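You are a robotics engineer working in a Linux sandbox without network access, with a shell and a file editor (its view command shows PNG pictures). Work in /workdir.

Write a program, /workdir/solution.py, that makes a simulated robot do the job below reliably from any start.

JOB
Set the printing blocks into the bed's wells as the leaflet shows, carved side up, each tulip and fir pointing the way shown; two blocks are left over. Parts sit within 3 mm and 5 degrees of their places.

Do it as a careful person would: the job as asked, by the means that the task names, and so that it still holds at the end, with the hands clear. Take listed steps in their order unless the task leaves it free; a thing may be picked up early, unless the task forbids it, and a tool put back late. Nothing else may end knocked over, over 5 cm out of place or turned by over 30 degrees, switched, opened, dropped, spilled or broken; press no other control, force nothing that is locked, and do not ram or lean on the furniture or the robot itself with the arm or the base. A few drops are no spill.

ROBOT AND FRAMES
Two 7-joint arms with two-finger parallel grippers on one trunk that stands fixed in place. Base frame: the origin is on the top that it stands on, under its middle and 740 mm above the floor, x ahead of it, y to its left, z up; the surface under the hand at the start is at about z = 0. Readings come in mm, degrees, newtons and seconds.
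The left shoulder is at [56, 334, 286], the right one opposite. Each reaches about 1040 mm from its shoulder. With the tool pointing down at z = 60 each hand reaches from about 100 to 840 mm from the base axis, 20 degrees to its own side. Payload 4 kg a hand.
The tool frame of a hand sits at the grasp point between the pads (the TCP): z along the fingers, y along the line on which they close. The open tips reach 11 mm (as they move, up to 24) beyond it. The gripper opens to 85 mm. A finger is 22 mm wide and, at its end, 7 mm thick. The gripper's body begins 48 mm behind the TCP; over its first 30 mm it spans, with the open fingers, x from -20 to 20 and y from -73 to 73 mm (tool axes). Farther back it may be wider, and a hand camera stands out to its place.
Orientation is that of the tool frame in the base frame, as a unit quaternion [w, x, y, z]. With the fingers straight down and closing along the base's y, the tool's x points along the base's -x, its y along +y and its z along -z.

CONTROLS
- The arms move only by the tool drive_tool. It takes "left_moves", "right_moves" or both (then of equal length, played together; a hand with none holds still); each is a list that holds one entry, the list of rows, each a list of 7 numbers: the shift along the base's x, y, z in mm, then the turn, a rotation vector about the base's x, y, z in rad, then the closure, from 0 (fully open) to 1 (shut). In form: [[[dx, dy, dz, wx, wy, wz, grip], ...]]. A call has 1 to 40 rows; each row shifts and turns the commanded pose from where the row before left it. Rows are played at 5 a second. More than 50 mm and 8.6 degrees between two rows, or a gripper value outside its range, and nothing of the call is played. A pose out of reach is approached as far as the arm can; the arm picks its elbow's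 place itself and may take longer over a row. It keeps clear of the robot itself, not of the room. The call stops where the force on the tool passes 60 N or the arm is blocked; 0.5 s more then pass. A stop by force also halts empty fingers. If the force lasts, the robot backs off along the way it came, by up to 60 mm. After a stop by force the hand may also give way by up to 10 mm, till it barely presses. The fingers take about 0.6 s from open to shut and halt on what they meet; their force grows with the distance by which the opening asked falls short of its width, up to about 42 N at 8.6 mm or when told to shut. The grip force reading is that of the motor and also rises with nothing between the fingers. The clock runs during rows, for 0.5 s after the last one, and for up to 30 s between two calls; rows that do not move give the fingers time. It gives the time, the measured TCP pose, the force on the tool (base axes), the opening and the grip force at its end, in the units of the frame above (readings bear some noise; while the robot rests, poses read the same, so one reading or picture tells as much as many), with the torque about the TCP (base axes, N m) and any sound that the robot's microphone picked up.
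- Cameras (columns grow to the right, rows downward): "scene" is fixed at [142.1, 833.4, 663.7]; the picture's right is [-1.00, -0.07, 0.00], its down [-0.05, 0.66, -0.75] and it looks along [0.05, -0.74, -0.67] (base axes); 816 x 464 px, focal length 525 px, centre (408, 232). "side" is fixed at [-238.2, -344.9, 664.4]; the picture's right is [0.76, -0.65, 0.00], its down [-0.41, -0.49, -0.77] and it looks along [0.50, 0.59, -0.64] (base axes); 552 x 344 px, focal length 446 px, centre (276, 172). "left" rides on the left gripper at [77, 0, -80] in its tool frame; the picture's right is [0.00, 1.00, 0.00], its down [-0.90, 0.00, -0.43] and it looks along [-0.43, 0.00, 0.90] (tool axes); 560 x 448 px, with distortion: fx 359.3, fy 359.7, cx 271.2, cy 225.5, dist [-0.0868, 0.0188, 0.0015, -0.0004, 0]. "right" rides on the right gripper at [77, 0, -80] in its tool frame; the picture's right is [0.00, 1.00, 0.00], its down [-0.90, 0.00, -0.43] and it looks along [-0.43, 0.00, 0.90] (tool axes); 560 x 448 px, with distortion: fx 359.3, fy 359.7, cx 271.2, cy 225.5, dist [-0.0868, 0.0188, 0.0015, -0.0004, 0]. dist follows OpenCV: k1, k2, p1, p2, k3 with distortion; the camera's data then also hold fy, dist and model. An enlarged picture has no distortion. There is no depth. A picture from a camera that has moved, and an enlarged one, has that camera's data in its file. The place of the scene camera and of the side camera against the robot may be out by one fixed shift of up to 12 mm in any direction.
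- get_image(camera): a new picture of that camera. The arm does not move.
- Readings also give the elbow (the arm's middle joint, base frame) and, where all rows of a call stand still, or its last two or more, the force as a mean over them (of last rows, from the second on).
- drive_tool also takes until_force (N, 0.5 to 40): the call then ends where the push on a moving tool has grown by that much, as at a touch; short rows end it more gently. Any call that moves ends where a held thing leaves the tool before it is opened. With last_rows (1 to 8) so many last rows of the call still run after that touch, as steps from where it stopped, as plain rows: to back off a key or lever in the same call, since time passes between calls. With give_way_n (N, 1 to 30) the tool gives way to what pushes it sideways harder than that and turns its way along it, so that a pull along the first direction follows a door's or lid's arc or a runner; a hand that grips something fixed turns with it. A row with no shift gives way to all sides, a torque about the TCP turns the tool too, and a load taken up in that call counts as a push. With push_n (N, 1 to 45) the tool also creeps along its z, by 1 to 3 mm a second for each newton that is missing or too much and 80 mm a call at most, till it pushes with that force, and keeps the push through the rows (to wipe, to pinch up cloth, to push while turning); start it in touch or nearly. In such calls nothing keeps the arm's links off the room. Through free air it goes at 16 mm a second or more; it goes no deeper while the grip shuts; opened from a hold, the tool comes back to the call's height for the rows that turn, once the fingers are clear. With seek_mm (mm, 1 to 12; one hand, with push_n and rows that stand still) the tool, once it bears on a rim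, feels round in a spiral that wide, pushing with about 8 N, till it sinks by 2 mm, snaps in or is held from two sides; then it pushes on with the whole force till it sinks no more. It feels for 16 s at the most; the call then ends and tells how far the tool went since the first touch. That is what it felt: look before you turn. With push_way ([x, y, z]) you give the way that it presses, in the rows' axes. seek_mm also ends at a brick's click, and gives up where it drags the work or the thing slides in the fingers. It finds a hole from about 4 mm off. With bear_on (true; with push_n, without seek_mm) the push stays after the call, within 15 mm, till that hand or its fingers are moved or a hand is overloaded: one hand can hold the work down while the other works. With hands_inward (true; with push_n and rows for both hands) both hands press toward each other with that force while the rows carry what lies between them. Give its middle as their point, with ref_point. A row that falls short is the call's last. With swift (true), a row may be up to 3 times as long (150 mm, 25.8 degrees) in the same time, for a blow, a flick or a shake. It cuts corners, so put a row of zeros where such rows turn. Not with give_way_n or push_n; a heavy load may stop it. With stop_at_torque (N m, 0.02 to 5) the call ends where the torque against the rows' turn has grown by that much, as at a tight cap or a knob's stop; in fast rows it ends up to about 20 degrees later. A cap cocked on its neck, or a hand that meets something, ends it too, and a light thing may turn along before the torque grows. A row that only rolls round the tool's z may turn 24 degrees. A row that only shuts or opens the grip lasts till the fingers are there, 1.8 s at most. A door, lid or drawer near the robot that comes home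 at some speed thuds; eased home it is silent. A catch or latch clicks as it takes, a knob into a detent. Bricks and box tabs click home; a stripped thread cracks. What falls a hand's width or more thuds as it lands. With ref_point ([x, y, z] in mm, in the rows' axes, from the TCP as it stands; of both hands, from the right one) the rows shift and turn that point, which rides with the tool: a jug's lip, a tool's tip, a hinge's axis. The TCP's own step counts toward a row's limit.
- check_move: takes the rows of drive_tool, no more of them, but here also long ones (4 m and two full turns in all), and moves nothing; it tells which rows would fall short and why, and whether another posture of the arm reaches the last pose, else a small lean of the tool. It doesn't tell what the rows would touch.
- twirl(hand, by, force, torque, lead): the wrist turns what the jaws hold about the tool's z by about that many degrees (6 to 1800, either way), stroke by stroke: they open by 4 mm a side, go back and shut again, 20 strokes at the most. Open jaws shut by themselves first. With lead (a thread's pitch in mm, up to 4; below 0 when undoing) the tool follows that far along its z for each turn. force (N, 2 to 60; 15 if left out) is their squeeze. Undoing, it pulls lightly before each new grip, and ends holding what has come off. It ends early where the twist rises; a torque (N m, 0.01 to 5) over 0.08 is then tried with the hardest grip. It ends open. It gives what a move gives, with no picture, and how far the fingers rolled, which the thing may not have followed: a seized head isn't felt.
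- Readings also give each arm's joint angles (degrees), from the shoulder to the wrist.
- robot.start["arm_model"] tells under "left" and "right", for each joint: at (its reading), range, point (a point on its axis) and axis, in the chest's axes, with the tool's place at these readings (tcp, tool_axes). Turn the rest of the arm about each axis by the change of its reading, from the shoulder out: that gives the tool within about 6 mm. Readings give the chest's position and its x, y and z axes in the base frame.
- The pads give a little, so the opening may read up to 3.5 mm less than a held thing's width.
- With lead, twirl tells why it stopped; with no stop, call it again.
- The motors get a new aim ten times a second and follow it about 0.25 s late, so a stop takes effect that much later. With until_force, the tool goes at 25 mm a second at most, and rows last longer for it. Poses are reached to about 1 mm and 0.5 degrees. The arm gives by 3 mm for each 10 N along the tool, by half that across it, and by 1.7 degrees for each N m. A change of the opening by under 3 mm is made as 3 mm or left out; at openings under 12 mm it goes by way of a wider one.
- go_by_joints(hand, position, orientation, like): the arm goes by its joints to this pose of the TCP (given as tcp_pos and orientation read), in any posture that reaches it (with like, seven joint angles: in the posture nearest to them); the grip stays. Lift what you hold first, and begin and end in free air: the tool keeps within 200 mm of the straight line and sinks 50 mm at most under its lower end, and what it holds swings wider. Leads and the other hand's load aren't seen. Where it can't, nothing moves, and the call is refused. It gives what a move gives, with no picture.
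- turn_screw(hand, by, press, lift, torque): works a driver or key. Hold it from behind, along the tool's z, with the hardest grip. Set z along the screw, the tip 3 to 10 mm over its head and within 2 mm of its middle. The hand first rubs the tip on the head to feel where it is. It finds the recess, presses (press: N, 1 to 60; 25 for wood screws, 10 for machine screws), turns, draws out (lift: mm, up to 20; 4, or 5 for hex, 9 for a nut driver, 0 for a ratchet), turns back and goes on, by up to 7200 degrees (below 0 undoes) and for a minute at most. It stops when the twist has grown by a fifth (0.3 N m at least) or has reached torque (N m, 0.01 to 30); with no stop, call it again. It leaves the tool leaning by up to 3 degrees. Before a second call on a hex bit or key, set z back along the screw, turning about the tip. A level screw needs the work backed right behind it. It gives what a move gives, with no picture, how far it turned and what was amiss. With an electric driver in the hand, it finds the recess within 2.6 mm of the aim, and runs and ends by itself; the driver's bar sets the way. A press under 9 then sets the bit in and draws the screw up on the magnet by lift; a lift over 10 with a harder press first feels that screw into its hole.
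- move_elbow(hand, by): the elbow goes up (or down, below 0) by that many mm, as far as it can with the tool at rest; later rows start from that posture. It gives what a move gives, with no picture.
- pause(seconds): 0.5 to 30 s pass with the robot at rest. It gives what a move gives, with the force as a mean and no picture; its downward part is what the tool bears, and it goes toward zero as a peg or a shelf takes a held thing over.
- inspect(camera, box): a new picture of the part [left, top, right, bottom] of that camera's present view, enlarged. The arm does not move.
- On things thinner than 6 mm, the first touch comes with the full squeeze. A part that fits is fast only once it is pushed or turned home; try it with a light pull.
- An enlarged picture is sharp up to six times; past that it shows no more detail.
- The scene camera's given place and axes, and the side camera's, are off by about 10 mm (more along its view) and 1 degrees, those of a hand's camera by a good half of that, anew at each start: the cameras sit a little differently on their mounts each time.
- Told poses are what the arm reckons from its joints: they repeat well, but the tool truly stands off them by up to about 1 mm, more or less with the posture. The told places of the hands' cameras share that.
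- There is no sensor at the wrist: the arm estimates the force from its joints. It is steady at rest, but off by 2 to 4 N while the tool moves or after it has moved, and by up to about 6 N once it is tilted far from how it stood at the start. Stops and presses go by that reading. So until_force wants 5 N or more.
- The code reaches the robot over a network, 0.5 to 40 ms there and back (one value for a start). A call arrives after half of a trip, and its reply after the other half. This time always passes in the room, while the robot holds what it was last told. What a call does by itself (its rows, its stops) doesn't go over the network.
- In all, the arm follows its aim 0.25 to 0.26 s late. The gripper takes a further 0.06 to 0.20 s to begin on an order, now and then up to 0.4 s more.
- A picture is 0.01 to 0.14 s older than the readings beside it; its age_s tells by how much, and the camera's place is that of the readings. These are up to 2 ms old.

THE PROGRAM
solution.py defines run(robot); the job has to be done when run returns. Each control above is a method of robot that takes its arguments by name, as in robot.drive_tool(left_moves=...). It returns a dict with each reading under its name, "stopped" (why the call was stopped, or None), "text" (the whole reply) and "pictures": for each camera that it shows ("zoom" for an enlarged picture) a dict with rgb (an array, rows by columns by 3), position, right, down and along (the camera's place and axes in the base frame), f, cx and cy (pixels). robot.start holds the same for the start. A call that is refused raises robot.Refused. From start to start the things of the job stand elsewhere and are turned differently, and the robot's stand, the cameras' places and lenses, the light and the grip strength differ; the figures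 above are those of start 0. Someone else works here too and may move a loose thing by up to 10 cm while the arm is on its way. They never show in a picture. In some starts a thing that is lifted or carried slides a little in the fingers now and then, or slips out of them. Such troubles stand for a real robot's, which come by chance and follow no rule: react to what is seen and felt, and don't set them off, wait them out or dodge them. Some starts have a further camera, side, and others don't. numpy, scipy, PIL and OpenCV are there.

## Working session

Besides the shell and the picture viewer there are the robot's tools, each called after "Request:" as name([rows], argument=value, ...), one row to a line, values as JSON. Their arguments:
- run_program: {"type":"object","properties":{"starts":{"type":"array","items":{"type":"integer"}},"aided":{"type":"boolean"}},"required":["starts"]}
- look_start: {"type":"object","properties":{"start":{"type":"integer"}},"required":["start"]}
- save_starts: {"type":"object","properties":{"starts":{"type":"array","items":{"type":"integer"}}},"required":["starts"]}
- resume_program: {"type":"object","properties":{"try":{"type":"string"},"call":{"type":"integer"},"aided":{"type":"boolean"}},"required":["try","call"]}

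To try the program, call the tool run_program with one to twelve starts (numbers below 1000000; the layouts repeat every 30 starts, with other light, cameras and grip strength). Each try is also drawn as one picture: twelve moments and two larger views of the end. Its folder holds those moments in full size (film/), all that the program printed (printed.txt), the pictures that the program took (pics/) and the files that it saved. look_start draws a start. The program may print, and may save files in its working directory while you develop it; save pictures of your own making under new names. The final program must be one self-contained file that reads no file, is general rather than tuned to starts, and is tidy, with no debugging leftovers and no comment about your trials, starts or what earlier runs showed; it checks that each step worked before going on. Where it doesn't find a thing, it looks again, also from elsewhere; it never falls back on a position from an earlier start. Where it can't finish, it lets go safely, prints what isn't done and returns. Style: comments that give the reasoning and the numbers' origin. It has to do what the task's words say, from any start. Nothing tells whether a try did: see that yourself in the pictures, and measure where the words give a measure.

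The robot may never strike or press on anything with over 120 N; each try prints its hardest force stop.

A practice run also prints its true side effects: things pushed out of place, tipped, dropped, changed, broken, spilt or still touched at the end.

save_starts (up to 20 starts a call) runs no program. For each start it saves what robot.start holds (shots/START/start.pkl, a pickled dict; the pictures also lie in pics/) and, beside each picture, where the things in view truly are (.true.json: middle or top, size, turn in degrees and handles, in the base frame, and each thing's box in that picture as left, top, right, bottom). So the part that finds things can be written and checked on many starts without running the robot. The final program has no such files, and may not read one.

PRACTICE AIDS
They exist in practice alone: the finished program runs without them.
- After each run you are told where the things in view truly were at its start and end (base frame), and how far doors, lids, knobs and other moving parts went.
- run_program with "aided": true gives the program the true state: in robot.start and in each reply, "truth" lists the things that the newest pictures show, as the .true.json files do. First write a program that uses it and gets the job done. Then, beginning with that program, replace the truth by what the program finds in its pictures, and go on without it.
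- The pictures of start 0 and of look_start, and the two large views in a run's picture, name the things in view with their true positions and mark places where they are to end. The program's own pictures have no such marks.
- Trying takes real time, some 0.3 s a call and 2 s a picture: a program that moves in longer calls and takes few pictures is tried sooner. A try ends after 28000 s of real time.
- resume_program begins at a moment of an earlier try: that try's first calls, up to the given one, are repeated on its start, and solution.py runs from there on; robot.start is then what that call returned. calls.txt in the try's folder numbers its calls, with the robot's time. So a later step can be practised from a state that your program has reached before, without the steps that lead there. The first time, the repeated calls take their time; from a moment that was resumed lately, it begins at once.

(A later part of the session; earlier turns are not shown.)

```bash
cd /workdir && cat src/c_arm.py src/d_plan.py
```

```text
# ---- The robot and what it has to keep clear of ----

# Link lengths from robot.start["arm_model"].
UPPER_ARM, FOREARM, WRIST_TO_TCP = 420.8, 314.3, 309.5
# The elbow's range lets the wrist be 244 to 735 mm from the shoulder; some reserve is kept.
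NEAREST, FARTHEST = 252.0, 724.0
# The joints' ranges, with the third and the fifth kept short of a flip.
JOINT_BOUNDS = np.array([172, 124, 115, 146, 115, 116, 173])
# The fingers' ends lie this far beyond the TCP on a block (measured by touch), and are this wide.
FINGER_TIP, FINGER_WIDTH = 22.3, 22.0
# The hand as balls (x, y, z, radius) in the tool frame. The first rows are fingers and load.
HAND = np.array([
    (0, 0, 14, 20), (0, 28, 9, 14), (0, -28, 9, 14), (0, 32, -15, 17), (0, -32, -15, 17),
    (0, 42, -45, 24), (0, -42, -45, 24), (0, 30, -75, 28), (0, -30, -75, 28),  # linkage
    (0, 0, -100, 40), (0, 0, -135, 42), (0, 0, -180, 40), (0, 0, -225, 46), (0, 0, -268, 52),
    (0, 0, -310, 55),  # gripper body and wrist
    (80, 0, -97, 22), (55, 24, -151, 33), (55, -24, -151, 33), (-42, 0, -97, 24),  # camera, boxes
], float)
FINGER_BALLS = 5
SQUEEZE = 18.0  # by so much a ball may stand out from the part that it covers
# Balls along the forearm and the upper arm, as shares of the way from the elbow.
FOREARM_BALLS, UPPER_ARM_BALLS = np.linspace(0, 0.8, 5), np.linspace(0.15, 0.75, 5)
RADII = np.concatenate([HAND[:, 3], [62, 55, 50, 48, 48], np.full(5, 52)])
# Rods (start, end, radius): the foot, plate, pole and head of the mast between the arms.
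MAST = [((0, 0, 0), (0, 0, 40), 50), ((-82, 0, 90), (42, 0, 90), 34),
        ((0, 0, 100), (-165, 0, 880), 17), ((-200, 0, 920), (-150, 0, 920), 70)]
# The tool pointing straight down with its camera toward +x.
DOWN = np.diag([1.0, -1.0, -1.0])
# Largest row, a little under the limits of drive_tool (mm, degrees).
ROW_SHIFT, ROW_TURN = 44.0, 7.6
# Routes are planned in states: azimuth and radius of the wrist about the shoulder, height of the
# TCP, spin of the camera from outward, lean and roll. A straight line between two states keeps the
# wrist in reach and the last joint off its stop, which lies at a spin of 180 degrees.
STATE_RANGE = (-160, 200, 70, -155, -35, 0), (160, 700, 480, 155, 30, 0)
STATE_ROW = np.array([6, ROW_SHIFT, ROW_SHIFT, 9, ROW_TURN, ROW_TURN])  # about one row of each


def from_rods(points, rods):
    """Distance of points from the nearest rod's surface."""
    gaps = []
    for start, end, radius in rods:
        offset, line = points - start, np.subtract(end, start)
        share = np.clip(offset @ line / (line @ line), 0, 1)
        gaps.append(norm(offset - share[..., None] * line) - radius)
    return np.min(gaps, axis=0)


def from_balls(balls, others):
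    """Least gap between each arm posture in `balls` and any posture in `others`."""
    others, radii = others.reshape(-1, 3), np.resize(RADII, others.size // 3)
    squares = np.sum(balls ** 2, axis=-1)[..., None] + np.sum(others ** 2, axis=-1) - 2 * balls @ others.T
    return ((np.sqrt(np.maximum(squares, 0)) - radii).min(axis=-1) - RADII).min(axis=-1)


class Room:
    """The bed, the leaflet and the wall, as far as they are known."""

    def __init__(self):
        self.bed = self.leaflet = None
        self.margin = 45.0  # the fixed cameras place the leaflet only to about 35 mm

    def from_leaflet(self, points):
        """Distance from the wedge of the sheet and its prop; never more than the true one."""
        x, y, z = np.moveaxis(carry(inverse(self.leaflet), points), -1, 0)
        sin, cos = np.sin(np.radians(SHEET_SLANT)), np.cos(np.radians(SHEET_SLANT))
        side_view = np.maximum.reduce([z * cos - x * sin, -x, x - LEAFLET_DEPTH, z - SHEET_LENGTH * sin])
        beyond_end = abs(y) - SHEET_HALF
        return np.where((side_view > 0) & (beyond_end > 0), np.hypot(side_view, beyond_end),
                        np.maximum(side_view, beyond_end))

    def gaps(self, balls):
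        """For each ball of an arm: the room left sideways, and above what lies on the table."""
        depth = carry(inverse(self.bed), balls)[..., 0]
        # Along the wall stand cops and ledgers, up to 150 mm high.
        back = np.maximum(WALL - 110 - depth, balls[..., 2] - 170)
        around = np.minimum.reduce([self.from_leaflet(balls) - self.margin, WALL - depth, back])
        floor = MOTIF_TOP + WELL_FLOOR * over_bed(self.bed, balls, RADII)
        return around - RADII, balls[..., 2] - RADII - floor - 4


def paced(poses, stride=1.0):
    """Rows (shift, turn) that follow a chain of poses, speeding up and slowing down gently."""
    rotations = Rotation.from_matrix(poses[:, :3, :3])
    turns = np.degrees((rotations[1:] * rotations[:-1].inv()).magnitude())
    needs = np.maximum(norm(np.diff(poses[:, :3, 3], axis=0)) / ROW_SHIFT, turns / ROW_TURN) / stride
    clock = np.cumsum([0, *(needs + 1e-6)])
    count = int(np.ceil(clock[-1])) + 2
    speed = np.minimum(np.minimum(np.arange(count), np.arange(count)[::-1]) + 1, 3)
    ticks = np.minimum(np.cumsum([0, *speed]) * clock[-1] / speed.sum(), clock[-1])
    places = np.column_stack([np.interp(ticks, clock, values) for values in poses[:, :3, 3].T])
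    turned = Slerp(clock, rotations)(ticks)
    return np.column_stack([np.diff(places, axis=0), (turned[1:] * turned[:-1].inv()).as_rotvec()])


def rows_between(states, others):
    return norm((states[:, None] - others) / STATE_ROW)


def along_trail(trail, count):
    """So many evenly spread states along a chain of straight lines."""
    clock = np.cumsum([0, *norm(np.diff(trail, axis=0) / STATE_ROW) + 1e-9])
    return np.column_stack([np.interp(np.linspace(0, clock[-1], count), clock, values) for values in trail.T])


def tips_of(tree):
    return np.array([trail[-1] for trail in tree])


def grow(tree, aims, free):
    """Add to a tree (a list of trails) a free step of up to eight rows toward each aim."""
    nearest = rows_between(aims, tips_of(tree)).argmin(axis=1)
    starts = tips_of(tree)[nearest]
    steps = (aims - starts) / np.maximum(norm((aims - starts) / STATE_ROW) / 8, 1)[:, None]
    lines = starts[:, None] + np.linspace(0.1, 1, 10)[:, None] * steps[:, None]
    reached = free(lines).cumprod(axis=1).sum(axis=1)
    tree += [np.vstack([tree[index], line[count - 1]]) for index, line, count in zip(nearest, lines, reached) if count]


def straightened(trail, free):
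    """A trail with its corners cut as far as is free, from both ends in turn."""
    for _ in range(4):
        knots = np.vstack([trail[:1], np.stack([(trail[:-1] + trail[1:]) / 2, trail[1:]], axis=1).reshape(-1, 6)])
        kept = [0]
        while kept[-1] < len(knots) - 1:
            clear = free(np.linspace(knots[kept[-1]], knots[kept[-1] + 1:], 30, axis=1)).all(axis=1)
            kept.append(kept[-1] + 1 + np.flatnonzero(clear).max(initial=0))
        trail = knots[kept[::-1]]
    return trail


class Arm:
    """One arm: its reach, its routes, its gripper and its camera."""

    def __init__(self, robot, name, readings, room):
        self.robot, self.name, self.readings, self.room = robot, name, readings, room
        self.other = None
        self.model = {key: np.array(value) for key, value in robot.start["arm_model"][name].items()}
        self.chest = frame(np.transpose(robot.start["chest axes"]), robot.start["chest position"])
        foot, shoulder = carry(self.chest, self.model["point"][:2])
        self.shoulder = np.array([*foot[:2], shoulder[2]])
        self.column = [(self.shoulder * [1, 1, 0], self.shoulder, 46),
                       (self.shoulder - [0, 0, 25], self.shoulder + [0, 0, 15], 62)]
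        # The camera's told place on the tool, and the correction that calibration finds for it.
        self.eye = inverse(self.pose) @ View(robot.start["pictures"][name]).told
        self.mount = np.eye(4)
        self.bed = None  # as this arm reckons it: the two differ by up to 2 mm
        self.closure, self.loaded = 0.0, False
        self.dice = np.random.default_rng(0)

    def reading(self, key):
        return self.readings[f"{self.name}_{key}"]

    @property
    def pose(self):
        rotation = Rotation.from_quat(np.roll(self.reading("orientation"), -1))
        return frame(rotation.as_matrix(), self.reading("tcp_pos"))

    # -- The arm with its elbow on top --

    def states_of(self, poses):
        wrist = carry(poses, [(0, 0, -WRIST_TO_TCP)])[:, 0] - self.shoulder
        heading, lean, roll = Rotation.from_matrix(poses[:, :3, :3] @ DOWN).as_euler("ZYX", degrees=True).T
        return np.column_stack([bearing(wrist), norm(wrist[:, :2]), poses[:, 2, 3],
                                wrap(heading - bearing(wrist)), lean, roll])

    def poses_of(self, states):
        azimuth, radius, height, spin, lean, roll = states.T
        rotations = turn("ZYX", np.column_stack([azimuth + spin, lean, roll])) @ DOWN
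        outward = np.column_stack([np.cos(np.radians(azimuth)), np.sin(np.radians(azimuth))])
        places = self.shoulder[:2] + radius[:, None] * outward + WRIST_TO_TCP * rotations[:, :2, 2]
        return frame(rotations, np.column_stack([places, height]))

    def wrist_and_elbow(self, poses):
        wrist = carry(poses, [(0, 0, -WRIST_TO_TCP)])[:, 0]
        span, line = norm(wrist - self.shoulder)[:, None], unit(wrist - self.shoulder)
        along = (UPPER_ARM ** 2 - FOREARM ** 2 + span ** 2) / (2 * span)
        up = unit([0, 0, 1] - line * line[:, 2:])
        return wrist, self.shoulder + along * line + np.sqrt(np.maximum(UPPER_ARM ** 2 - along ** 2, 0)) * up

    def balls(self, poses, elbows=None):
        wrist, highest = self.wrist_and_elbow(poses)
        elbow = (highest if elbows is None else np.asarray(elbows))[:, None]
        return np.concatenate([carry(poses, HAND[:, :3]),
                               elbow + FOREARM_BALLS[:, None] * (wrist[:, None] - elbow),
                               elbow + UPPER_ARM_BALLS[:, None] * (self.shoulder - elbow)], axis=1)

    def hinge(self, poses):
        """The axis about which the wrist bends, times the sine of that bend."""
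        wrist, elbow = self.wrist_and_elbow(poses)
        return np.cross(unit(wrist - elbow), poses[:, :3, 2])

    def present_balls(self):
        return self.balls(self.pose[None], [self.reading("elbow")])

    def slack(self, poses, working=False):
        """For each pose, the room (mm or degrees) left to each limit of the arm and of the room.

        While `working`, the fingers may be down among the blocks.
        """
        around, above = self.room.gaps(self.balls(poses))
        wrist, elbow = self.wrist_and_elbow(poses)
        span, outward = norm(wrist - self.shoulder), unit((wrist - self.shoulder) * [1, 1, 0])
        bend = np.degrees(np.arccos(np.clip(np.sum(unit(wrist - elbow) * poses[:, :3, 2], axis=1), -1, 1)))
        # Two joints line up, and the arm may flip over, where the upper arm stands upright and
        # where the wrist straightens. So the one has to lean forward and the other to bend inward.
        forward = np.sum((elbow - self.shoulder) * outward, axis=1)
        inward = np.degrees(np.sum(self.hinge(poses) * np.cross([0, 0, 1], outward), axis=1))
        return np.column_stack([around.min(axis=1), above[:, FINGER_BALLS * working:].min(axis=1), span - NEAREST,
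                                FARTHEST - span, 110 - bend, forward - 50, inward - 5, 165 - abs(bearing(outward))])

    def ease(self, poses, elbows=None):
        """For each pose, the room left to the robot's trunk and to the last joint's stop.

        The robot guards these limits itself, and the balls are too large by up to SQUEEZE, so
        going under zero by that much is worth a question to check_move.
        """
        balls = self.balls(poses, elbows)
        trunk = from_rods(balls, MAST + self.other.column) - RADII - 6
        own = from_rods(balls[:, :len(HAND)], self.column) - HAND[:, 3] - 6
        return np.min([trunk.min(axis=1), own.min(axis=1), 1.5 * (158 - abs(self.states_of(poses)[:, 3]))], axis=0)

    def comfort(self, poses, working=False):
        """Zero for poses that are plainly free, up to SQUEEZE below for doubtful ones, else -inf."""
        twist = bearing(-np.einsum("nij,ni->nj", poses[:, :3, 1::-1], self.hinge(poses)))  # of the last joint
        ease = np.minimum(np.minimum(self.ease(poses), 1.5 * (158 - abs(twist))), 0)
        return np.where((self.slack(poses, working).min(axis=1) > 0) & (ease > -SQUEEZE), ease, -np.inf)

    def effort(self, starts, goals):
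        """About how many rows lie between poses."""
        one, other = self.states_of(starts), self.states_of(goals)
        heading = abs(other[:, 0] + other[:, 3] - one[:, 0] - one[:, 3])
        return np.maximum(norm(goals[:, :3, 3] - starts[:, :3, 3]) / ROW_SHIFT, heading / ROW_TURN)

    def free_test(self, ends, wary):
        """A test that passes states with room to all limits, and to the other arm if `wary`.

        Near an end that lacks some room, a state may lack as much.
        """
        def margins(states):
            poses = self.poses_of(states)
            # A block on its side stands higher than `slack` reckons, so a route doesn't dip.
            columns = [self.slack(poses), self.ease(poses), states[:, 2] - min(*ends[:, 2], 110 if self.loaded else 85)]
            if wary:
                columns.append(from_balls(self.balls(poses), self.other.present_balls()) - 25)
            if self.loaded:
                # A block is carried low and over the table, where it comes to no harm if it slips.
                columns += [200 - states[:, 2], carry(inverse(self.room.bed), poses[:, :3, 3])[:, 0] - TABLE_BACK]
            return np.column_stack(columns)

        def free(states):
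            flat = states.reshape(-1, 6)
            least = (np.clip(2 - rows_between(flat, ends) / 6, 0, 1)[..., None] * lacking).min(axis=1)
            return np.all(margins(flat) >= least - 2, axis=1).reshape(states.shape[:-1])

        lacking = np.minimum(margins(ends), 0)
        return free

    def aims(self, tree):
        """Random states, half of them close to the tree, for it to find its way out of tight places."""
        near = self.dice.choice(tips_of(tree), 20) + 3 * STATE_ROW * self.dice.normal(size=(20, 6))
        return np.vstack([np.clip(near, *STATE_RANGE), self.dice.uniform(*STATE_RANGE, size=(20, 6))])

    def route(self, goal, wary, direct=True):
        """A chain of free poses to a goal, or None. Trees grow from both ends till they meet."""
        ends = self.states_of(np.array([self.pose, goal]))
        free = self.free_test(ends, wary)
        if direct and free(along_trail(ends, 50)).all():
            return self.poses_of(along_trail(ends, 50))
        trees = [ends[:1]], [ends[1:]]
        for count in range(30):
            one, other = trees[count % 2], trees[1 - count % 2]
            grow(one, self.aims(one), free)
            grow(other, tips_of(one[-30:]), free)
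            lengths = [np.array([norm(np.diff(trail, axis=0) / STATE_ROW).sum() for trail in tree]) for tree in trees]
< truncated lines 275-284 >
...s):
        """The tool's pose, and a point on each joint's axis with its direction."""
        link, points, axes = self.chest, [], []
        for angle, point, axis in zip(joints - self.model["at"], self.model["point"], self.model["axis"]):
            points.append(carry(link, point))
            axes.append(link[:3, :3] @ axis)
            rotation = cv2.Rodrigues(np.radians(angle) * unit(axis))[0]
            link = link @ frame(rotation, point - rotation @ point)
        return link @ frame(self.model["tool_axes"].T, self.model["tcp"]), np.array(points), np.array(axes)

    def foresee(self, poses):
        """The arm's balls along a chain of poses, and for how many poses all is well.

        drive_tool turns the joints by the least that it can (metres against radians), which swings
        the elbow aside by up to a third of the hand's spin: toward the wall, it may be.
        """
        joints, track, elbows = np.array(self.reading("joint angles"), float), [], []
        for pose in poses:
            for _ in range(2):
                tool, points, axes = self.kinematics(joints)
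                jacobian = np.vstack([np.cross(axes, tool[:3, 3] - points).T / 1000, axes.T])
                error = [*(pose[:3, 3] - tool[:3, 3]) / 1000, *cv2.Rodrigues(pose[:3, :3] @ tool[:3, :3].T)[0][:, 0]]
                joints = joints + np.degrees(jacobian.T @ np.linalg.solve(jacobian @ jacobian.T + 1e-5 * np.eye(6), error))
            track.append(joints)
            elbows.append(points[3])
        balls = self.balls(poses, elbows)
        margins = np.column_stack([self.room.gaps(balls)[0][:, len(HAND):].min(axis=1) - 10,
                                   self.ease(poses, elbows) + SQUEEZE, JOINT_BOUNDS - np.abs(track)])
        well = np.all(margins >= np.minimum(margins[0] - 2, 0), axis=1)
        return balls, len(poses) if well.all() else int(well.argmin())

    # -- Moves --

    def call(self, control, **arguments):
        reply = getattr(self.robot, control)(**arguments)
        self.readings.update(reply)
        if self.loaded and self.reading("gripper_width") < 30:
            self.loaded = False
            raise Astray("it slipped out of the fingers")
        return reply

    def moves(self, rows):
        return {f"{self.name}_moves": [[[*map(float, row), float(self.closure)] for row in rows]]}

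    def allows(self, poses):
        """Ask the robot, which knows its own limits best, whether it can follow these poses."""
        chain = np.array([self.pose, *poses])
        rows = paced(chain, max(1.0, len(paced(chain)) / 36))
        try:
            return "fall short" not in self.robot.check_move(**self.moves(rows))["text"]
        except self.robot.Refused:
            return False

    def follow(self, poses, **options):
        """Drive from the measured pose through poses; False if a stop ended the move."""
        rows = paced(np.array([self.pose, *poses]))
        for part in np.array_split(rows, -(-len(rows) // 40)):
            if self.call("drive_tool", **self.moves(part), **options)["stopped"]:
                return False
        return True

    def is_at(self, goal):
        return norm(goal[:3, 3] - self.pose[:3, 3]) < 6 and angle_between(goal, self.pose) < 3

    def travel(self, goal, then=(), yielding=False):
        """Go to a pose through free air, so that the poses `then` can follow.

        The other arm makes way, unless this one is `yielding` to it. Where the elbow would swing
        too far, the way is taken in legs, with the elbow lifted between them.
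        """
        wary, refusals = yielding, 0
        for attempt in range(8):
            self.lift_elbow(15 if attempt else 35)
            route = self.route(goal, wary, direct=refusals < 2)
            if route is None or refusals > 3:
                break
            chain = np.array([*route, *then])
            balls, count = self.foresee(chain)
            if count < len(chain):
                if not attempt and self.swivel() > 15:
                    continue
                chain = route = route[:min(count, len(route)) * 3 // 4 + 1]
                if self.effort(route[:1], route[-1:])[0] < 2:
                    refusals += not self.untangle()
                    continue
            if not (yielding or self.other.make_way(balls[len(chain) - 1::-3])):
                wary, refusals = True, refusals + 1 + wary
            elif not self.allows(chain):
                refusals += 1
            elif not (self.follow(route) and self.is_at(route[-1])):
                raise Trouble(f"the {self.name} arm did not arrive")
            elif self.is_at(goal):
                return
        raise Trouble(f"the {self.name} arm found no way")

    def make_way(self, swept):
        """Park clear of the postures that the other arm is about to take; False if there's no place."""
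        if from_balls(self.present_balls(), swept)[0] > 30:
            return True
        tree = [self.states_of(self.pose[None])]
        free = self.free_test(tree[0], True)
        for _ in range(12):
            grow(tree, self.aims(tree), free)
        parks = self.poses_of(tips_of(tree))
        gaps = from_balls(self.balls(parks), swept)
        room = np.minimum(self.room.gaps(self.balls(parks))[0].min(axis=1), self.ease(parks))
        # Away from the bed is best, as the other arm keeps coming back to it.
        merit = (np.minimum(gaps, 200) + 0.25 * np.minimum(norm(parks[:, :2, 3] - self.room.bed[:2, 3]), 550)
                 + np.minimum(room, 60) - 3 * self.effort(self.pose[None], parks))
        for index in [index for index in np.argsort(-merit) if gaps[index] > 45][:12:4]:
            with suppress(Trouble):
                self.travel(parks[index], yielding=True)
            if from_balls(self.present_balls(), swept)[0] > 30:
                return True
        return False

    def swivel(self):
        """By how many degrees the elbow has swung aside from the top."""
        (wrist,), (highest,) = self.wrist_and_elbow(self.pose[None])
        line = unit(wrist - self.shoulder)
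        one, other = (unit(np.cross(line, elbow - self.shoulder)) for elbow in (highest, self.reading("elbow")))
        return np.degrees(np.arccos(np.clip(one @ other, -1, 1)))

    def lift_elbow(self, tolerance):
        """Lift the elbow if it has swung aside by more than so many degrees."""
        rise = self.wrist_and_elbow(self.pose[None])[1][0, 2] - self.reading("elbow")[2]
        if self.swivel() > tolerance and rise > 6:
            with suppress(self.robot.Refused):
                self.call("move_elbow", hand=self.name, by=float(rise + 10))

    def untangle(self):
        """Bring back the plain posture if the shoulder or the wrist has flipped; True if it did."""
        joints = self.reading("joint angles")
        if max(abs(joints[2]), abs(joints[4])) < 100:
            return False
        # The joints swing the hand wide, so this is done high up and far from the trunk.
        azimuth, _, _, spin, _, _ = self.states_of(self.pose[None])[0]
        turns = np.clip(azimuth + np.arange(-60, 61, 15), -120, 120)
        places = self.poses_of(np.array([(angle, 430, 220, np.clip(spin, -90, 90), 0, 0) for angle in turns]))
        balls = self.balls(places)
        place = places[np.minimum(self.room.gaps(balls)[0].min(axis=1), self.ease(places)).argmax()]
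        route = self.route(place, True)
        if route is not None and self.allows(route):
            self.follow(route)
        azimuth, _, height, spin, _, _ = self.states_of(self.pose[None])[0]
        way = self.model["axis"][0, 2]  # the two arms count these joints in opposite senses
        if height > 150:
            with suppress(self.robot.Refused):
                self.call("go_by_joints", hand=self.name, position=self.reading("tcp_pos"),
                          orientation=self.reading("orientation"),
                          like=[float(way * azimuth), 20.0, 0.0, 100.0, 0.0, 60.0, float(way * spin)])
                return True
        return False

    def open_to(self, opening):
        self.closure, self.loaded = 1 - opening / 85, False
        self.call("drive_tool", **self.moves(np.zeros((1, 6))))

    def grip(self):
        """Shut the fingers; True if they hold a block (its width may read 3.5 mm short)."""
        self.open_to(0)
        self.loaded = 33 < self.reading("gripper_width") < 41
        return self.loaded

    # -- Camera --

    def look(self):
        return View(self.robot.get_image(camera=self.name)["pictures"][self.name], self.mount)

    def zoom(self, view, points):
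        """An enlarged picture of the part of the present view that holds these points."""
        pixels = np.clip(view.pixels(points), 0, view.size)
        box = [int(value) for value in (*pixels.min(axis=0), *pixels.max(axis=0))]
        return View(self.robot.inspect(camera=self.name, box=box)["pictures"]["zoom"], self.mount)

    def tool_in(self, view):
        """The tool's pose at the moment of a picture."""
        return view.told @ inverse(self.eye)

    def in_sight(self, eyes, points):
        """Where neither the robot's trunk nor the leaflet stands between eyes and points."""
        rays = np.array([eyes + share * (points - eyes) for share in np.linspace(0, 0.9, 12)])
        trunk = from_rods(rays, MAST + self.column + self.other.column)
        return np.minimum(trunk, self.room.from_leaflet(rays)).min(axis=0) > 8

    def viewpoints(self, point, distance):
        """Free tool poses that show a point a little above the middle, where no finger hides it."""
        rotations = turn("ZY", list(product(range(0, 360, 15), (-55, -40, -25, -12, 0, 12)))) @ DOWN
        aim = carry(self.eye, distance * unit(np.array([0, -0.15, 1])))
        poses = frame(rotations, point - rotations @ aim)
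        return poses[(self.comfort(poses) == 0) & self.in_sight((poses @ self.eye)[:, :3, 3], point)]


# ---- Grasps ----

HOVER = 70.0  # backed off this far along the fingers, the camera has the block in mid-picture
CARRY = 56.0  # a carried block's bottom passes 18 mm over seated blocks, and has little way to fall
INSET = 6.0  # the middle of the touching part of a pad, from its end
# Seated blocks stand 18 mm apart, which leaves room for a finger at the narrow opening only.
WIDE, NARROW = 56.0, 46.0

# `hold` is the tool's pose in the block's frame, `target` the pose that the block is to get, and
# `well` is None for a move to a free spot.
Plan = namedtuple("Plan", "cost arm block hold opening target well")


@dataclass(eq=False)
class Block:
    kind: str
    pose: np.ndarray
    seen_from: float  # the camera's distance; the nearer, the better the pose


def backed(poses, by):
    return poses @ level(0, 0, -by)


def lifted(tools, block):
    """The tool's poses with a block, now at this pose, raised to carrying height."""
    return raised(tools, max(CARRY - carry(block, BLOCK_CORNERS)[..., 2].min(), 30))


def holds(leans, pinches):
    """Tool poses that pinch a block from each side. A negative lean lifts the camera.

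    `pinches(lean)` lists places for the pads: along the block's faces, and up from its bottom.
    """
    side, lean, along, height = np.array([(side, lean, *pinch) for side in (0, 90, 180, 270)
                                          for lean in leans for pinch in pinches(np.radians(lean))]).T
    rotations = turn("ZY", np.column_stack([side, lean])) @ DOWN
    places = np.column_stack([along * np.cos(np.radians(side)), along * np.sin(np.radians(side)), height])
    return frame(rotations, places - (FINGER_TIP - INSET) * rotations[:, :, 2])


# For a well the fingers' corners stay 11 mm up the block, 3 mm over the bed's top; and at a lean
# over 12 degrees the camera sees the held block too flatly to measure it.
WELL_HOLDS = holds((0, -15, -25, -35, 12),
                   lambda lean: [(0, 11 + INSET * np.cos(lean) + FINGER_WIDTH / 2 * abs(np.sin(lean)))])
# Holds from all round, for a block that has fallen or that lies hard by the arm's own base.
ALL_HOLDS = holds(np.arange(-27, 28) * 6.5, lambda _: product((0, -8, 8, -15, 15), (6.5, 11.5, 17)))


def side_and_lean(hold):
    side = 90 * round(bearing(hold[:3, 1]) / 90) + 90
    fingers = turn("z", -side) @ hold[:3, 2]
    return side, np.degrees(np.arctan2(-fingers[0], -fingers[2]))


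def pinched(hold):
    """A hold after the shutting pads have centred the block and squared it up."""
    side, lean = side_and_lean(hold)
    return level(0, 0, 0, side) @ frame(turn("y", lean) @ DOWN, turn("z", -side) @ hold[:3, 3] * [1, 0, 1])


def release(hold):
    """The block's pose over a level place as it is let go from a hold, and the cost of that way.

    So low, the hand can lean only from -45 to 30 degrees. But a block that stands on an edge drops
    onto its bottom from up to 57 degrees, and onto its side from up to 30. One that is upside down
    is therefore laid on its side first.
    """
    side, lean = side_and_lean(hold)
    for rest, leeway in ((0, 46), (90, 20), (-90, 20), (180, 46)):
        wanted = wrap(lean + rest)
        hand = np.clip(wanted, -45, 30)
        if abs(wanted - hand) <= leeway:
            break
    rotation = turn("ZYZ", (side, hand - lean, -side))
    lowest = (BLOCK_CORNERS @ rotation.T)[:, 2].min()
    pose = frame(rotation, [0, 0, -lowest] - rotation @ BODY_MIDDLE * [1, 1, 0])
    clear = carry(pose @ hold, finger_points(2 * BLOCK_HALF))[:, 2].min() > 2
    return pose, abs(rest) + 0.5 * abs(wanted - hand) if clear else np.inf


def strain(arm, tools, block):
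    """The cost of working at these tool poses, on a block that lies at this pose; inf if barred."""
    return -4 * np.min([arm.comfort(tools, working=True), arm.comfort(backed(tools, HOVER)),
                        arm.comfort(lifted(tools, block))], axis=0)


@lru_cache(None)
def finger_points(opening):
    """Points on and in both fingers, which are 7 mm thick at the end and 15 mm at 30 mm from it."""
    x, share, back, side = np.array(list(product(np.linspace(-11, 11, 6), (0, 0.5, 1), range(0, 45, 5), (-1, 1)))).T
    return np.column_stack([x, side * (opening / 2 + share * (7 + 0.27 * back)), FINGER_TIP - back])


def fingers_fit(tools, opening, bed, blocks):
    """At which tool poses the open fingers keep 2 mm from the table, the bed and these blocks."""
    points = carry(tools, finger_points(opening))
    free = points[..., 2] > 2 + BED_TOP * over_bed(bed, points, 3)
    for block in blocks:
        if norm(tools[:, :2, 3] - block[:2, 3]).min() < 110:
            local = abs(carry(inverse(block), points) - [0, 0, MOTIF_TOP / 2])
            free &= (local - [BLOCK_HALF, BLOCK_HALF, MOTIF_TOP / 2]).max(axis=-1) > 2
    return free.all(axis=1)


def turned_like(pose, model):
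    """The pose of a fourfold block, turned by quarters to be most like another."""
    return pose @ level(0, 0, 0, 90 * round(yaw_of(inverse(pose) @ model) / 90))
```

```bash
cd /workdir && cat src/e_job.py
```

```text
# ---- The job ----

# The table within the arms' reach, in cells.
CELL = 15.0
CELLS = lattice(np.arange(-300, 900, CELL), np.arange(-900, 901, CELL))
# Calibration views: the point of the bed looked at, and the spin and lean wished for. Spins part
# the camera's shift from the bed's; different points and leans part its turn from the bed's.
CALIBRATION = [((30, 65), -75, -5), ((-30, 65), 0, -25), ((-30, -65), 0, 0), ((30, -65), 75, -20)]
# Rows that take a block once round a circle of 1.5 mm and twist it to and fro by 1.5 degrees.
ROCKING = np.diff([np.zeros(6), *([1.5 * np.cos(a), 1.5 * np.sin(a), 0, 0, 0, np.radians(1.5) * np.sin(2.5 * a)]
                                  for a in np.linspace(0, 2 * np.pi, 11)), np.zeros(6)], axis=0)


class Job:
    def __init__(self, robot):
        self.robot = robot
        self.room = Room()
        readings = dict(robot.start)
        self.arms = [Arm(robot, name, readings, self.room) for name in ("left", "right")]
        self.arms[0].other, self.arms[1].other = self.arms[::-1]
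        self.active = self.arms[0]
        self.pattern = []   # each well's (kind, yaw)
        self.filled = set()
        self.blocks = []    # loose blocks that have been measured
        self.hints = []     # (kind, point) of motifs that haven't
        self.looks = []     # (point, eye) of the looks taken in search of blocks
        self.failed = []    # (arm, tool pose) of grasps that came to nothing
        self.mishaps = []   # (kind, point) where a block went astray
        self.bare = np.zeros(CELLS.shape[:2], bool)
        self.seen = np.zeros(CELLS.shape[:2], bool)

    # -- Looking round --

    def fixed_views(self):
        return [View(self.robot.get_image(camera=name)["pictures"][name])
                for name in ("scene", "side") if name in self.robot.start["pictures"]]

    def view_from(self, choices):
        """Take a picture from the cheapest of (cost, arm, pose) that can be reached."""
        for _, arm, pose in sorted(choices, key=lambda choice: choice[0])[:9:2]:
            with suppress(Trouble):
                arm.closure = 0.0
                arm.travel(pose)
                self.active = arm
                return arm.look()
        raise Trouble("no place to look from can be reached")

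    def look_at(self, point, distance, lean=-25.0, heading=None):
        """A hand picture of a point, from another side than earlier looks at that place."""
        earlier = [eye for place, eye in self.looks if norm(place - point) < 50]
        choices = []
        for arm in self.arms:
            poses = arm.viewpoints(point, distance)
            if len(poses):
                cost = (self.detour(arm, poses) + 0.4 * abs(arm.states_of(poses)[:, 4] - lean)
                        + sum(0.5 * np.maximum(200 - norm((poses @ arm.eye)[:, :3, 3] - eye), 0) for eye in earlier))
                if heading is not None:
                    cost += abs(wrap(yaw_of(poses) - heading))
                choices += [(value, arm, pose) for value, pose in zip(cost, poses)]
        try:
            return self.view_from(choices)
        finally:
            self.looks.append((point, (self.active.pose @ self.active.eye)[:3, 3]))

    def detour(self, arm, poses):
        """The rows to each pose, with some for the other arm to make way."""
        return arm.effort(arm.pose[None], poses) + 10 * (arm is not self.active)

    def survey(self):
        """Find the bed and the leaflet, calibrate both hand cameras and read the pattern."""
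        views = [View(picture) for picture in self.robot.start["pictures"].values()]
        for attempt in range(3):
            # The bed stands ahead of the robot; behind it is only floor of much the same brown.
            self.room.bed = with_brass_ahead(views, find_bed(views, (500, 0), 500, 6, np.arange(-90, 90, 4)))
            self.room.leaflet = find_leaflet(views, self.room.bed)
            try:
                arms = sorted(self.arms, key=lambda arm: apart(arm.pose, self.room.bed))
                close_ups = [(arm, view) for arm in arms for view in self.calibrate(arm)]
                break
            except Trouble:
                if attempt == 2:
                    raise
                views = self.fixed_views() + [arm.look() for arm in self.arms]
        self.read_leaflet([view for _, view in close_ups])
        for arm, view in close_ups:
            self.notice(arm, view)

    def calibrate(self, arm):
        """Fit the camera's mount, and the bed as this arm reckons it, to four views of the wells."""
        views = []
        way = 1 if arm.states_of(arm.pose[None])[0, 3] < 0 else -1
        for aim, spin, lean in CALIBRATION[::way]:
            poses = arm.viewpoints(carry(self.room.bed, (*aim, BED_TOP)), 270)
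            if len(poses):
                cost = abs(arm.states_of(poses)[:, 3:5] - [spin, lean]) @ [1, 2]
                views.append(self.view_from([(value, arm, pose) for value, pose in zip(cost, poses)]))
        if len(views) < 3:
            raise Trouble(f"the {arm.name} hand can't get to see the bed")
        guesses = (with_brass_ahead(views, find_wells(view, self.room.bed)) for view in views)
        for guess in guesses:
            for view in views:
                view.pose = view.told
            arm.bed, arm.mount, count = fit_bed(views, guess, (6, 6, 2, 5, 5, 5, 1, 1, 1), (12, 8, 5, 3, 2))
            # A view shows up to 336 rim points; a fit that is off by a rim's width gets under 130.
            if count > 170 * len(views):
                self.room.bed = arm.bed
                return views
        arm.mount = np.eye(4)
        raise Trouble("the bed was not found")

    def read_leaflet(self, views):
        for lean, distance in ((5, 260), (-5, 330), (12, 220), (0, 400)):
            self.room.leaflet = find_leaflet(views, self.room.bed)
            panel = carry(sheet_of(self.room.leaflet), (*PANEL, 0))
            with suppress(Trouble, self.robot.Refused):
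                views = views + [self.look_at(panel, distance, lean, yaw_of(self.room.leaflet) + 180)]
                self.room.leaflet = find_leaflet(views, self.room.bed)
                self.pattern = read_panel(self.active.zoom(views[-1], panel_grid(self.room.leaflet).reshape(-1, 3)),
                                          self.room.leaflet)
                if self.pattern:
                    self.room.margin = 15.0
                    self.notice(self.active, views[-1])
                    return
        raise Trouble("the leaflet could not be read")

    # -- Keeping track of the blocks --

    def seat(self, well, bed=None):
        """The pose that a well's block is to have."""
        bed = self.room.bed if bed is None else bed
        return bed @ level(*WELLS[well], WELL_FLOOR, self.pattern[well][1])

    def seated(self):
        return [self.seat(well) for well in self.filled]

    def motifs_in(self, view):
        """(kind, pixel, point) of what may be a loose block's motif: not print, floor or seated."""
        for kind, pixel, area in motif_blobs(view):
            point = view.on_plane(pixel, MOTIF_TOP)
            if point is None:
                continue
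            reach = point - view.eye
            if self.room.from_leaflet(point - np.linspace(0, 1, 60)[:, None] * reach).min() < 3:
                continue
            size = area * norm(reach) ** 3 / -reach[2] / view.focal.prod()  # motifs have 250 to 700 mm2
            raised_point = view.on_plane(pixel, WELL_FLOOR + MOTIF_TOP)
            if (100 < size < 1600 and view.sample(view.masks["wood"], PATCH + point).mean() > 0.08
                    and not any(self.pattern[well][0] == kind and norm(self.seat(well)[:2, 3] - raised_point[:2]) < 22
                                for well in self.filled)):
                yield kind, pixel, point

    def identify(self, view, kind, pixel):
        """The share and pose of the best fit of a level block: on the table, in a well or on the bed."""
        fits = [(0.0, None)]
        for base in (0.0, WELL_FLOOR, BED_TOP):
            middle = view.on_plane(pixel, base + MOTIF_MIDDLE)
            if over_bed(self.room.bed, middle, 10) == (base > 0):
                guess, score = match_block(view, kind, frame(position=middle))
                if score > 0.7:
                    fits.append(fit_block(view, kind, guess, (3, 3, 0.3, 0.2, 0.2, 5)))
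        return max(fits, key=lambda fit: fit[0])

    def notice(self, arm, view, strict=False):
        """Bring blocks, hints and the map of bare table up to date; returns the blocks measured."""
        def shown_as(name, points):
            plain = (view.pixels(points)[..., 1] < CLEAR_OF_FINGERS * view.size[1]) & (norm(points - view.eye) < 600)
            return plain & (view.sample(view.masks[name], points) > 0.9) & arm.in_sight(view.eye, points)

        self.bare |= shown_as("table", CELLS)
        self.seen |= self.bare | shown_as("brown", CELLS)
        core = lattice((-8, 0, 8), (-8, 0, 8)) + BODY_MIDDLE
        self.blocks = [block for block in self.blocks if not shown_as("table", carry(block.pose, core)).all()]
        measured = []
        for kind, pixel, point in self.motifs_in(view):
            share, pose = self.identify(view, kind, pixel) if norm(point - view.eye) < 560 else (0.0, None)
            fallen = any(norm(middle_of(block.pose) - point) < 40 and not is_level(block.pose) for block in self.blocks)
            # A level block gets over 0.8, one that is a little tilted less, print and half a motif under 0.5.
            if share < (0.85 if strict or fallen else 0.65):
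                self.hints.append((kind, point))
                continue
            block = Block(kind, pose, norm(view.eye - pose[:3, 3]))
            same = [old for old in self.blocks if norm(middle_of(old.pose) - middle_of(pose)) < 22]
            if not any(old.kind == kind and old.seen_from < 0.7 * block.seen_from and apart(old.pose, pose) < 5
                       for old in same):
                self.blocks = [old for old in self.blocks if old not in same] + [block]
                measured.append(block)
        self.sift_hints()
        return measured

    def sift_hints(self):
        """Drop the hints that a measured block explains, or that three looks have not cleared up."""
        self.hints = [(kind, point) for kind, point in self.hints if kind in dict(self.pattern)
                      and not any(block.kind == kind and norm(block.pose[:2, 3] - point[:2]) < 40 for block in self.blocks)
                      and sum(norm(place - point) < 50 for place, _ in self.looks) < 3]

    def open_cells(self, margin):
        """The cells that are this far from the bed, the leaflet, the robot and every known block."""
        trunk = MAST + self.arms[0].column + self.arms[1].column
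        free = ~over_bed(self.room.bed, CELLS, margin) & (self.room.from_leaflet(CELLS) > margin)
        free &= from_rods(CELLS + [0, 0, 40], trunk) > margin
        for block in self.blocks:
            free &= norm(CELLS[..., :2] - block.pose[:2, 3]) > margin + 30
        return free & (carry(inverse(self.room.bed), CELLS)[..., 0] < WALL - 110)

    def search(self, kind):
        """One look for a block: where a motif was glimpsed, else where no camera has seen the table."""
        if not any(hint[0] == kind for hint in self.hints):
            self.hints += [(found, point) for view in self.fixed_views() for found, _, point in self.motifs_in(view)
                           if not over_bed(self.room.bed, point, 20) and min(
                               norm(point - arm.shoulder) for arm in self.arms) < 900]
            self.sift_hints()
        points = [point for found, point in self.hints if found == kind]
        if points:
            point = min(points, key=lambda p: norm(p - self.active.pose[:3, 3]))
            self.hints = [hint for hint in self.hints if norm(hint[1] - point) > 50]
        else:
            unknown = self.open_cells(10) & ~self.seen
            for place, _ in self.looks:
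                unknown &= norm(CELLS - place) > 70
            unknown = cv2.erode(unknown.astype(np.float32), np.ones((2, 2), np.uint8))  # room for a block
            # The blocks are strewn round the bed, most of them within 300 mm.
            promise = unknown * cv2.GaussianBlur(unknown, (0, 0), 4) * np.exp(-norm(CELLS - self.room.bed[:3, 3]) / 120)
            if promise.max() < 1e-3:
                raise Trouble(f"no {kind} block was found")
            point = CELLS[np.unravel_index(promise.argmax(), promise.shape)]
        again = any(norm(place - point) < 50 for place, _ in self.looks)
        with suppress(Trouble):
            view = self.look_at(point, 210 if again else 340)
            self.notice(self.active, view)

    def obstacles(self, block=None):
        return self.seated() + [other.pose for other in self.blocks if other is not block]

    def votes(self, views, kind):
        """Maps of the wood that no known block, nor the leaflet, nor the bed's brass explains."""
        sheet = lattice(np.linspace(-8, SHEET_LENGTH, 20), np.linspace(-SHEET_HALF - 8, SHEET_HALF + 8, 20))
        brass = np.array(list(product((-BED_BACK - 2, BED_FRONT + 1), np.linspace(-BED_SIDE, BED_SIDE, 11), (0, 22))))
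        solids = [carry(sheet_of(self.room.leaflet), sheet.reshape(-1, 3)), carry(self.room.bed, brass),
                  *(carry(pose, BLOCK_CORNERS) for pose in self.obstacles())]
        return [votes_for(view, kind, solids) for view in views]

    def locate(self, kind, place):
        """Find a block that has gone astray near a place: by its motif if level, else by its outline."""
        self.looks = [look for look in self.looks if norm(look[0] - place) > 200]
        self.seen &= norm(CELLS - place) > 150
        views, aim = [], place
        for _ in range(8):
            with suppress(Trouble):
                views.append(self.look_at(aim, 320 if aim is place else 260, 0))
                self.notice(self.active, views[-1], strict=True)
                point, strength = strongest_vote(views, self.votes(views, kind), place)
                aim = point if strength > 0.25 + 0.15 * len(views) else place
                if aim is place:
                    near = any(block.kind == kind and norm(block.pose[:3, 3] - place) < 150 for block in self.blocks)
                    if len(views) >= (2 if near else 4):
                        return
                    continue
                close = [view for view in views
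                         if view.shows(aim, 20) and view.pixels(aim)[1] < CLEAR_OF_FINGERS * view.size[1]]
                if len(close) >= 4:
                    votes = self.votes(close, kind)
                    pose = fit_body(close, votes, aim, self.room.bed, self.obstacles())
                    if agreement(close, votes, pose) > 0.7:
                        self.blocks.append(Block(kind, with_motif(close, votes, kind, pose), 400.0))
                        self.sift_hints()
                        return
< truncated lines 267-280 >
...         + 0.3 * abs(arm.states_of(tools)[:, 4:]).sum(axis=1) + off_centre + 8 * ~wide + 80 * hidden)
            for failed in (pose for other, pose in self.failed if other is arm):
                # A marker far out on the hand tells apart places, sides and leans alike.
                cost += 100 * (norm(carry(tools, [(100, 0, -200)])[:, 0] - carry(failed, (100, 0, -200))) < 25)
            for index in np.flatnonzero(narrow & np.isfinite(cost)):
                yield cost[index], arm, choice[index], WIDE if wide[index] else NARROW

    def direct_plans(self, block, well):
        """The ways to take a block to a well in one grasp."""
        turns = (0, 90, 180, 270) if block.kind in FOURFOLD else (0,)
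        for cost, arm, hold, opening in self.grasps(block, WELL_HOLDS):
            targets = np.array([self.seat(well, arm.bed) @ level(0, 0, 0, yaw) for yaw in turns])
            total = cost + arm.effort((block.pose @ hold)[None], targets @ hold) + strain(arm, targets @ hold, targets)
            if np.isfinite(total.min()):
                yield Plan(total.min(), arm, block, hold, opening, targets[total.argmin()], well)

    def free_spots(self, start, end):
        """Middles of bare patches of table, those nearest to the way between two poses first."""
        patches = cv2.erode(self.bare.astype(np.uint8), np.ones((5, 5), np.uint8)) > 0
        spots = CELLS[::2, ::2][(patches & self.open_cells(50))[::2, ::2]]
        return spots[np.argsort(norm(spots - start[:3, 3]) + 1.3 * norm(spots - end[:3, 3]))]

    def varied_grasps(self, block):
        """The best few grasps for setting a block down elsewhere, no two of them much alike."""
        chosen = []
        for cost, arm, hold, opening in sorted(((cost + release(hold)[1], arm, hold, opening) for cost, arm, hold, opening
                                                in self.grasps(block, ALL_HOLDS)), key=lambda grasp: grasp[0]):
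            if len(chosen) == 10 or cost == np.inf:
                break
            if all(other[1] is not arm or angle_between(other[2], hold) > 10 for other in chosen):
                chosen.append((cost, arm, hold, opening))
        return chosen

    def relay_plans(self, block, well=None):
        """The ways to move a block to a free spot, from which one grasp takes it to the well if given."""
        firsts = self.varied_grasps(block)
        ends = [release(hold)[0] for _, _, hold, _ in firsts]
        seconds = []
        for arm in self.arms if well is not None else ():
            seat = self.seat(well, arm.bed)
            seconds += [(arm, hold, seat @ hold) for hold in WELL_HOLDS[strain(arm, seat @ WELL_HOLDS, seat) == 0]]
        for spot in self.free_spots(block.pose, self.room.bed)[:250] if firsts else ():
            places = np.array([level(*spot, yaw) for yaw in range(0, 360, 30)])
            totals = np.array([cost + arm.effort((block.pose @ hold)[None], places @ end @ hold)
                               + strain(arm, places @ end @ hold, places) for (cost, arm, hold, _), end in zip(firsts, ends)])
            if well is not None and np.isfinite(totals).any():
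                totals += np.min([np.full(len(places), np.inf)] + [
                    arm.effort(places @ hold, tool[None]) + strain(arm, places @ hold, places)
                    + 0.3 * abs(arm.states_of(tool[None])[0, 4]) for arm, hold, tool in seconds], axis=0)
            first, index = np.unravel_index(totals.argmin(), totals.shape)
            if np.isfinite(totals[first, index]):
                _, arm, hold, opening = firsts[first]
                yield Plan(30 + totals[first, index], arm, block, hold, opening, places[index] @ ends[first], None)

    def best_plan(self, blocks, well):
        """The cheapest move of one of these blocks: to the well or toward it, else just out of the way."""
        fitting = [block for block in blocks if block.kind == self.pattern[well][0] and is_level(block.pose)
                   and all(apart(other, self.seat(well)) > 48 for other in self.obstacles(block))]
        plans = [plan for block in fitting for plan in self.direct_plans(block, well)]
        if min((plan.cost for plan in plans), default=np.inf) > 70:
            for block in blocks:
                plans += islice(self.relay_plans(block, well if block in fitting else None), 12)
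        return min(plans, key=lambda plan: plan.cost, default=None)

    def plan_for(self, well):
        """The next move toward filling a well, or None if no known block will do. Fallen blocks come first."""
        strays = [block for block in self.blocks if block.kind in dict(self.pattern)
                  and (over_bed(self.room.bed, middle_of(block.pose)) or not is_level(block.pose))]
        plan = self.best_plan(strays, well)
        if plan:
            return plan
        if any(apart(other, self.seat(well)) <= 48 for other in self.obstacles()):
            raise Trouble("a block that can't be grasped lies over the well")
        return self.best_plan([block for block in self.blocks if block.kind == self.pattern[well][0]], well)

    # -- Handling --

    def confirm(self, arm, old):
        """The block as a last picture from over it shows it, since someone may have moved it."""
        view = arm.look()
        self.blocks.remove(old)
        if is_level(old.pose):
            for block in self.notice(arm, view):
                if block.kind == old.kind and apart(block.pose, old.pose) < 15:
                    if block.kind in FOURFOLD:
                        block.pose = turned_like(block.pose, old.pose)
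                    return block
        elif agreement([view], self.votes([view], old.kind), old.pose) > 0.6:
            self.blocks.append(old)
            return old
        raise Astray("it was not seen in its place")

    def take(self, plan):
        """Pick the block up; returns the hold."""
        arm = plan.arm
        self.active, arm.closure = arm, 1 - plan.opening / 85
        tool = plan.block.pose @ plan.hold
        arm.travel(backed(tool, HOVER), then=[tool, lifted(tool, plan.block.pose)])
        block = self.confirm(arm, plan.block)
        tool = block.pose @ plan.hold
        if (angle_between(block.pose, plan.block.pose) > 12
                or not fingers_fit(tool[None], plan.opening, self.room.bed, self.obstacles(block))[0]):
            raise Trouble("the block lies otherwise than planned for")
        self.blocks.remove(block)
        if not (arm.follow([backed(tool, 35), tool], until_force=12) and arm.grip()):
            self.let_go(arm, plan.opening)
            raise Astray("the fingers missed it")
        hold = pinched(inverse(block.pose) @ arm.pose)
        arm.follow([lifted(arm.pose, block.pose)])
        return hold

    def let_go(self, arm, opening=NARROW):
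        arm.open_to(opening)
        arm.follow([backed(arm.pose, HOVER)])

    def put_down(self, arm, kind, target, hold):
        """Lower the block to the table by touch, let go, and see where it lies."""
        goal = target @ hold
        arm.follow([raised(goal, 35)])
        arm.follow([raised(goal, -8)], until_force=8)
        self.let_go(arm, WIDE)
        if not any(block.kind == kind and apart(block.pose, target) < 50 for block in self.notice(arm, arm.look())):
            raise Astray("it is not seen carved side up")

    def measure_held(self, arm, view, kind, hold):
        """The hold as the picture shows it. Between the pads a block can only slide and pivot."""
        tool = arm.tool_in(view)
        across = abs(np.round(hold[:3, 1]))  # which of the block's axes the pads press along
        guess = tool @ inverse(hold)
        share, pose = fit_block(view, kind, guess, [*(1 - 0.5 * across)[:2], 3, *(0.2 + 0.2 * across)], (6, 4, 2.5, 1.5))
        if share < 0.8:
            share, pose = fit_block(view, kind, guess, [*(6 - 5.5 * across), *(0.3 + 8 * across)], (14, 9, 6, 4, 2.5, 1.5))
        if share < 0.6:
            raise Trouble("the held block is not as expected")
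        return inverse(pose) @ tool

    def set_in(self, arm, well, target, hold):
        """Measure block and well in one picture, push the block home, let go and check it."""
        kind = self.pattern[well][0]
        view = arm.look()
        hold = self.measure_held(arm, view, kind, hold)
        solids = [carry(pose, BLOCK_CORNERS) for pose in (*self.seated(), arm.pose @ inverse(hold))]
        solids += [carry(arm.pose, corners((-20, 18 * side, -50), (20, 60 * side, FINGER_TIP))) for side in (-1, 1)]
        bed, _, count = fit_bed([view], arm.bed, (0.7, 0.7, 0.1), (3.5, 2), solids)
        if count > 20:
            target = bed @ inverse(arm.bed) @ target
        goal = target @ hold
        rim = BED_TOP - WELL_FLOOR

        def is_home():
            # If the block has slid down in the fingers, the hand stops short and a picture has to tell.
            return (arm.pose @ inverse(hold))[2, 3] < WELL_FLOOR + 2.5 or self.sits_in(arm.look(), well, bed)

        def give_up(reason):
            arm.follow([raised(goal, CARRY - WELL_FLOOR)])
            raise Trouble(reason)

        if not arm.follow([raised(goal, 30), raised(goal, rim + 8)], until_force=20):
            give_up("something stands over the well")
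        # Aiming 3 mm too deep gives a push of 10 N on the well's floor.
        arm.follow([raised(goal, rim + 2), raised(goal, -3)], until_force=20)
        # The chamfers are too rough to guide a block by themselves: rock it in, else feel round.
        remedies = [dict(arm.moves(ROCKING), push_n=12), dict(arm.moves(np.zeros((3, 6))), push_n=10, seek_mm=4)]
        while not is_home():
            if not remedies:
                give_up("the block did not go into its well")
            arm.call("drive_tool", **remedies.pop(0), push_way=[0, 0, -1])
        self.let_go(arm)
        view = arm.look()
        if not self.sits_in(view, well, arm.bed):
            raise Astray("it is not seen sitting in its well")
        self.filled.add(well)
        self.notice(arm, view)

    def sits_in(self, view, well, bed):
        """Whether a picture shows the right block, the right way round, level and down in a well."""
        seat = self.seat(well, bed)
        share, pose = fit_block(view, self.pattern[well][0], seat, (0.7, 0.7, 3, 2, 2, 2))
        error = inverse(seat) @ pose
        return share > 0.6 and norm(error[:3, 3]) < 2.5 and tilt_of(error) < 4 and abs(yaw_of(error)) < 4

    def carry_out(self, plan):
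        """One move of a block. Whatever goes wrong, it ends with the hand empty."""
        arm, kind, hold = plan.arm, plan.block.kind, plan.hold
        try:
            try:
                hold = self.take(plan)
                arm.travel(lifted(plan.target @ hold, plan.target), then=[plan.target @ hold])
                if plan.well is None:
                    self.put_down(arm, kind, plan.target, hold)
                else:
                    self.set_in(arm, plan.well, plan.target, hold)
                return
            except Trouble as trouble:
                print(f"Trying another way, as {trouble}.")
                if arm.loaded:
                    self.set_aside(arm, kind, hold)
        except Astray as reason:
            print(f"Looking for the {kind} block, as {reason}.")
            self.mishaps.append((kind, arm.pose[:3, 3] * [1, 1, 0]))
            arm.follow([raised(arm.pose, 30)])
            self.locate(*self.mishaps[-1])
        self.failed.append((arm, plan.block.pose @ plan.hold))

    def set_aside(self, arm, kind, hold):
        """Put the held block on the nearest free spot that the arm gets to."""
        held = arm.pose @ inverse(hold)
        places = [level(*spot, yaw) for spot in self.free_spots(held, held)[:60] for yaw in range(0, 360, 45)]
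        targets = np.reshape(places, (-1, 4, 4)) @ release(hold)[0]
        costs = arm.effort(arm.pose[None], targets @ hold) + 10 * strain(arm, targets @ hold, targets)
        for target in targets[np.argsort(costs)][np.sort(costs) < np.inf][:24:4]:
            with suppress(Trouble):
                arm.travel(lifted(target @ hold, target), then=[target @ hold])
                return self.put_down(arm, kind, target, hold)
        raise Trouble("there is no place to put the block down")

    def fill(self, well):
        moves = searches = 0
        while well not in self.filled:
            if moves >= 20 or searches >= 25:
                raise Trouble("it has not worked in many attempts")
            plan = self.plan_for(well)
            if plan:
                moves += 1
                self.carry_out(plan)
            else:
                searches += 1
                self.search(self.pattern[well][0])

    def check_bed(self):
        """Look the bed over, and count as empty each well whose block fails in two looks."""
        doubtful = set(self.filled)
        for _ in range(2):
            if doubtful:
                middle = np.mean([self.seat(well)[:3, 3] for well in doubtful], axis=0)
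                view = self.look_at(middle, 300)
                doubtful = {well for well in doubtful if not self.sits_in(view, well, self.active.bed)}
        self.filled -= doubtful
        self.mishaps += [(self.pattern[well][0], self.seat(well)[:3, 3]) for well in doubtful]

    def work(self):
        self.survey()
        for _ in range(3):
            for well, (kind, _) in enumerate(self.pattern):
                try:
                    self.fill(well)
                except Trouble as trouble:
                    print(f"The {kind} for well {well + 1} has to wait: {trouble}.")
                    if any(arm.loaded for arm in self.arms):
                        raise
            self.check_bed()
            if len(self.filled) == len(WELLS):
                return
            lacking = {kind for well, (kind, _) in enumerate(self.pattern) if well not in self.filled}
            for kind, place in self.mishaps[::-1]:
                if kind in lacking:
                    self.locate(kind, place)
            self.looks, self.failed = [], []

    def finish(self):
        """Let go of anything still held, by touch, and lift both hands well clear."""
        for arm in self.arms:
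            with suppress(Astray, self.robot.Refused):
                if arm.loaded:
                    arm.follow([raised(arm.pose, 25 - arm.pose[2, 3])], until_force=8)
                    self.let_go(arm)
            with suppress(Astray, self.robot.Refused):
                if arm.pose[2, 3] < 150:
                    arm.follow([raised(arm.pose, 170 - arm.pose[2, 3])])


def run(robot):
    job = Job(robot)
    try:
        job.work()
    except (Trouble, robot.Refused) as trouble:
        print(f"Stopped: {trouble}.")
    job.finish()
    empty = [well + 1 for well in range(len(WELLS)) if well not in job.filled]
    print(f"Not done: wells {empty} (counted down the columns from the left)." if empty
          else "All twelve blocks sit in their wells.")
```

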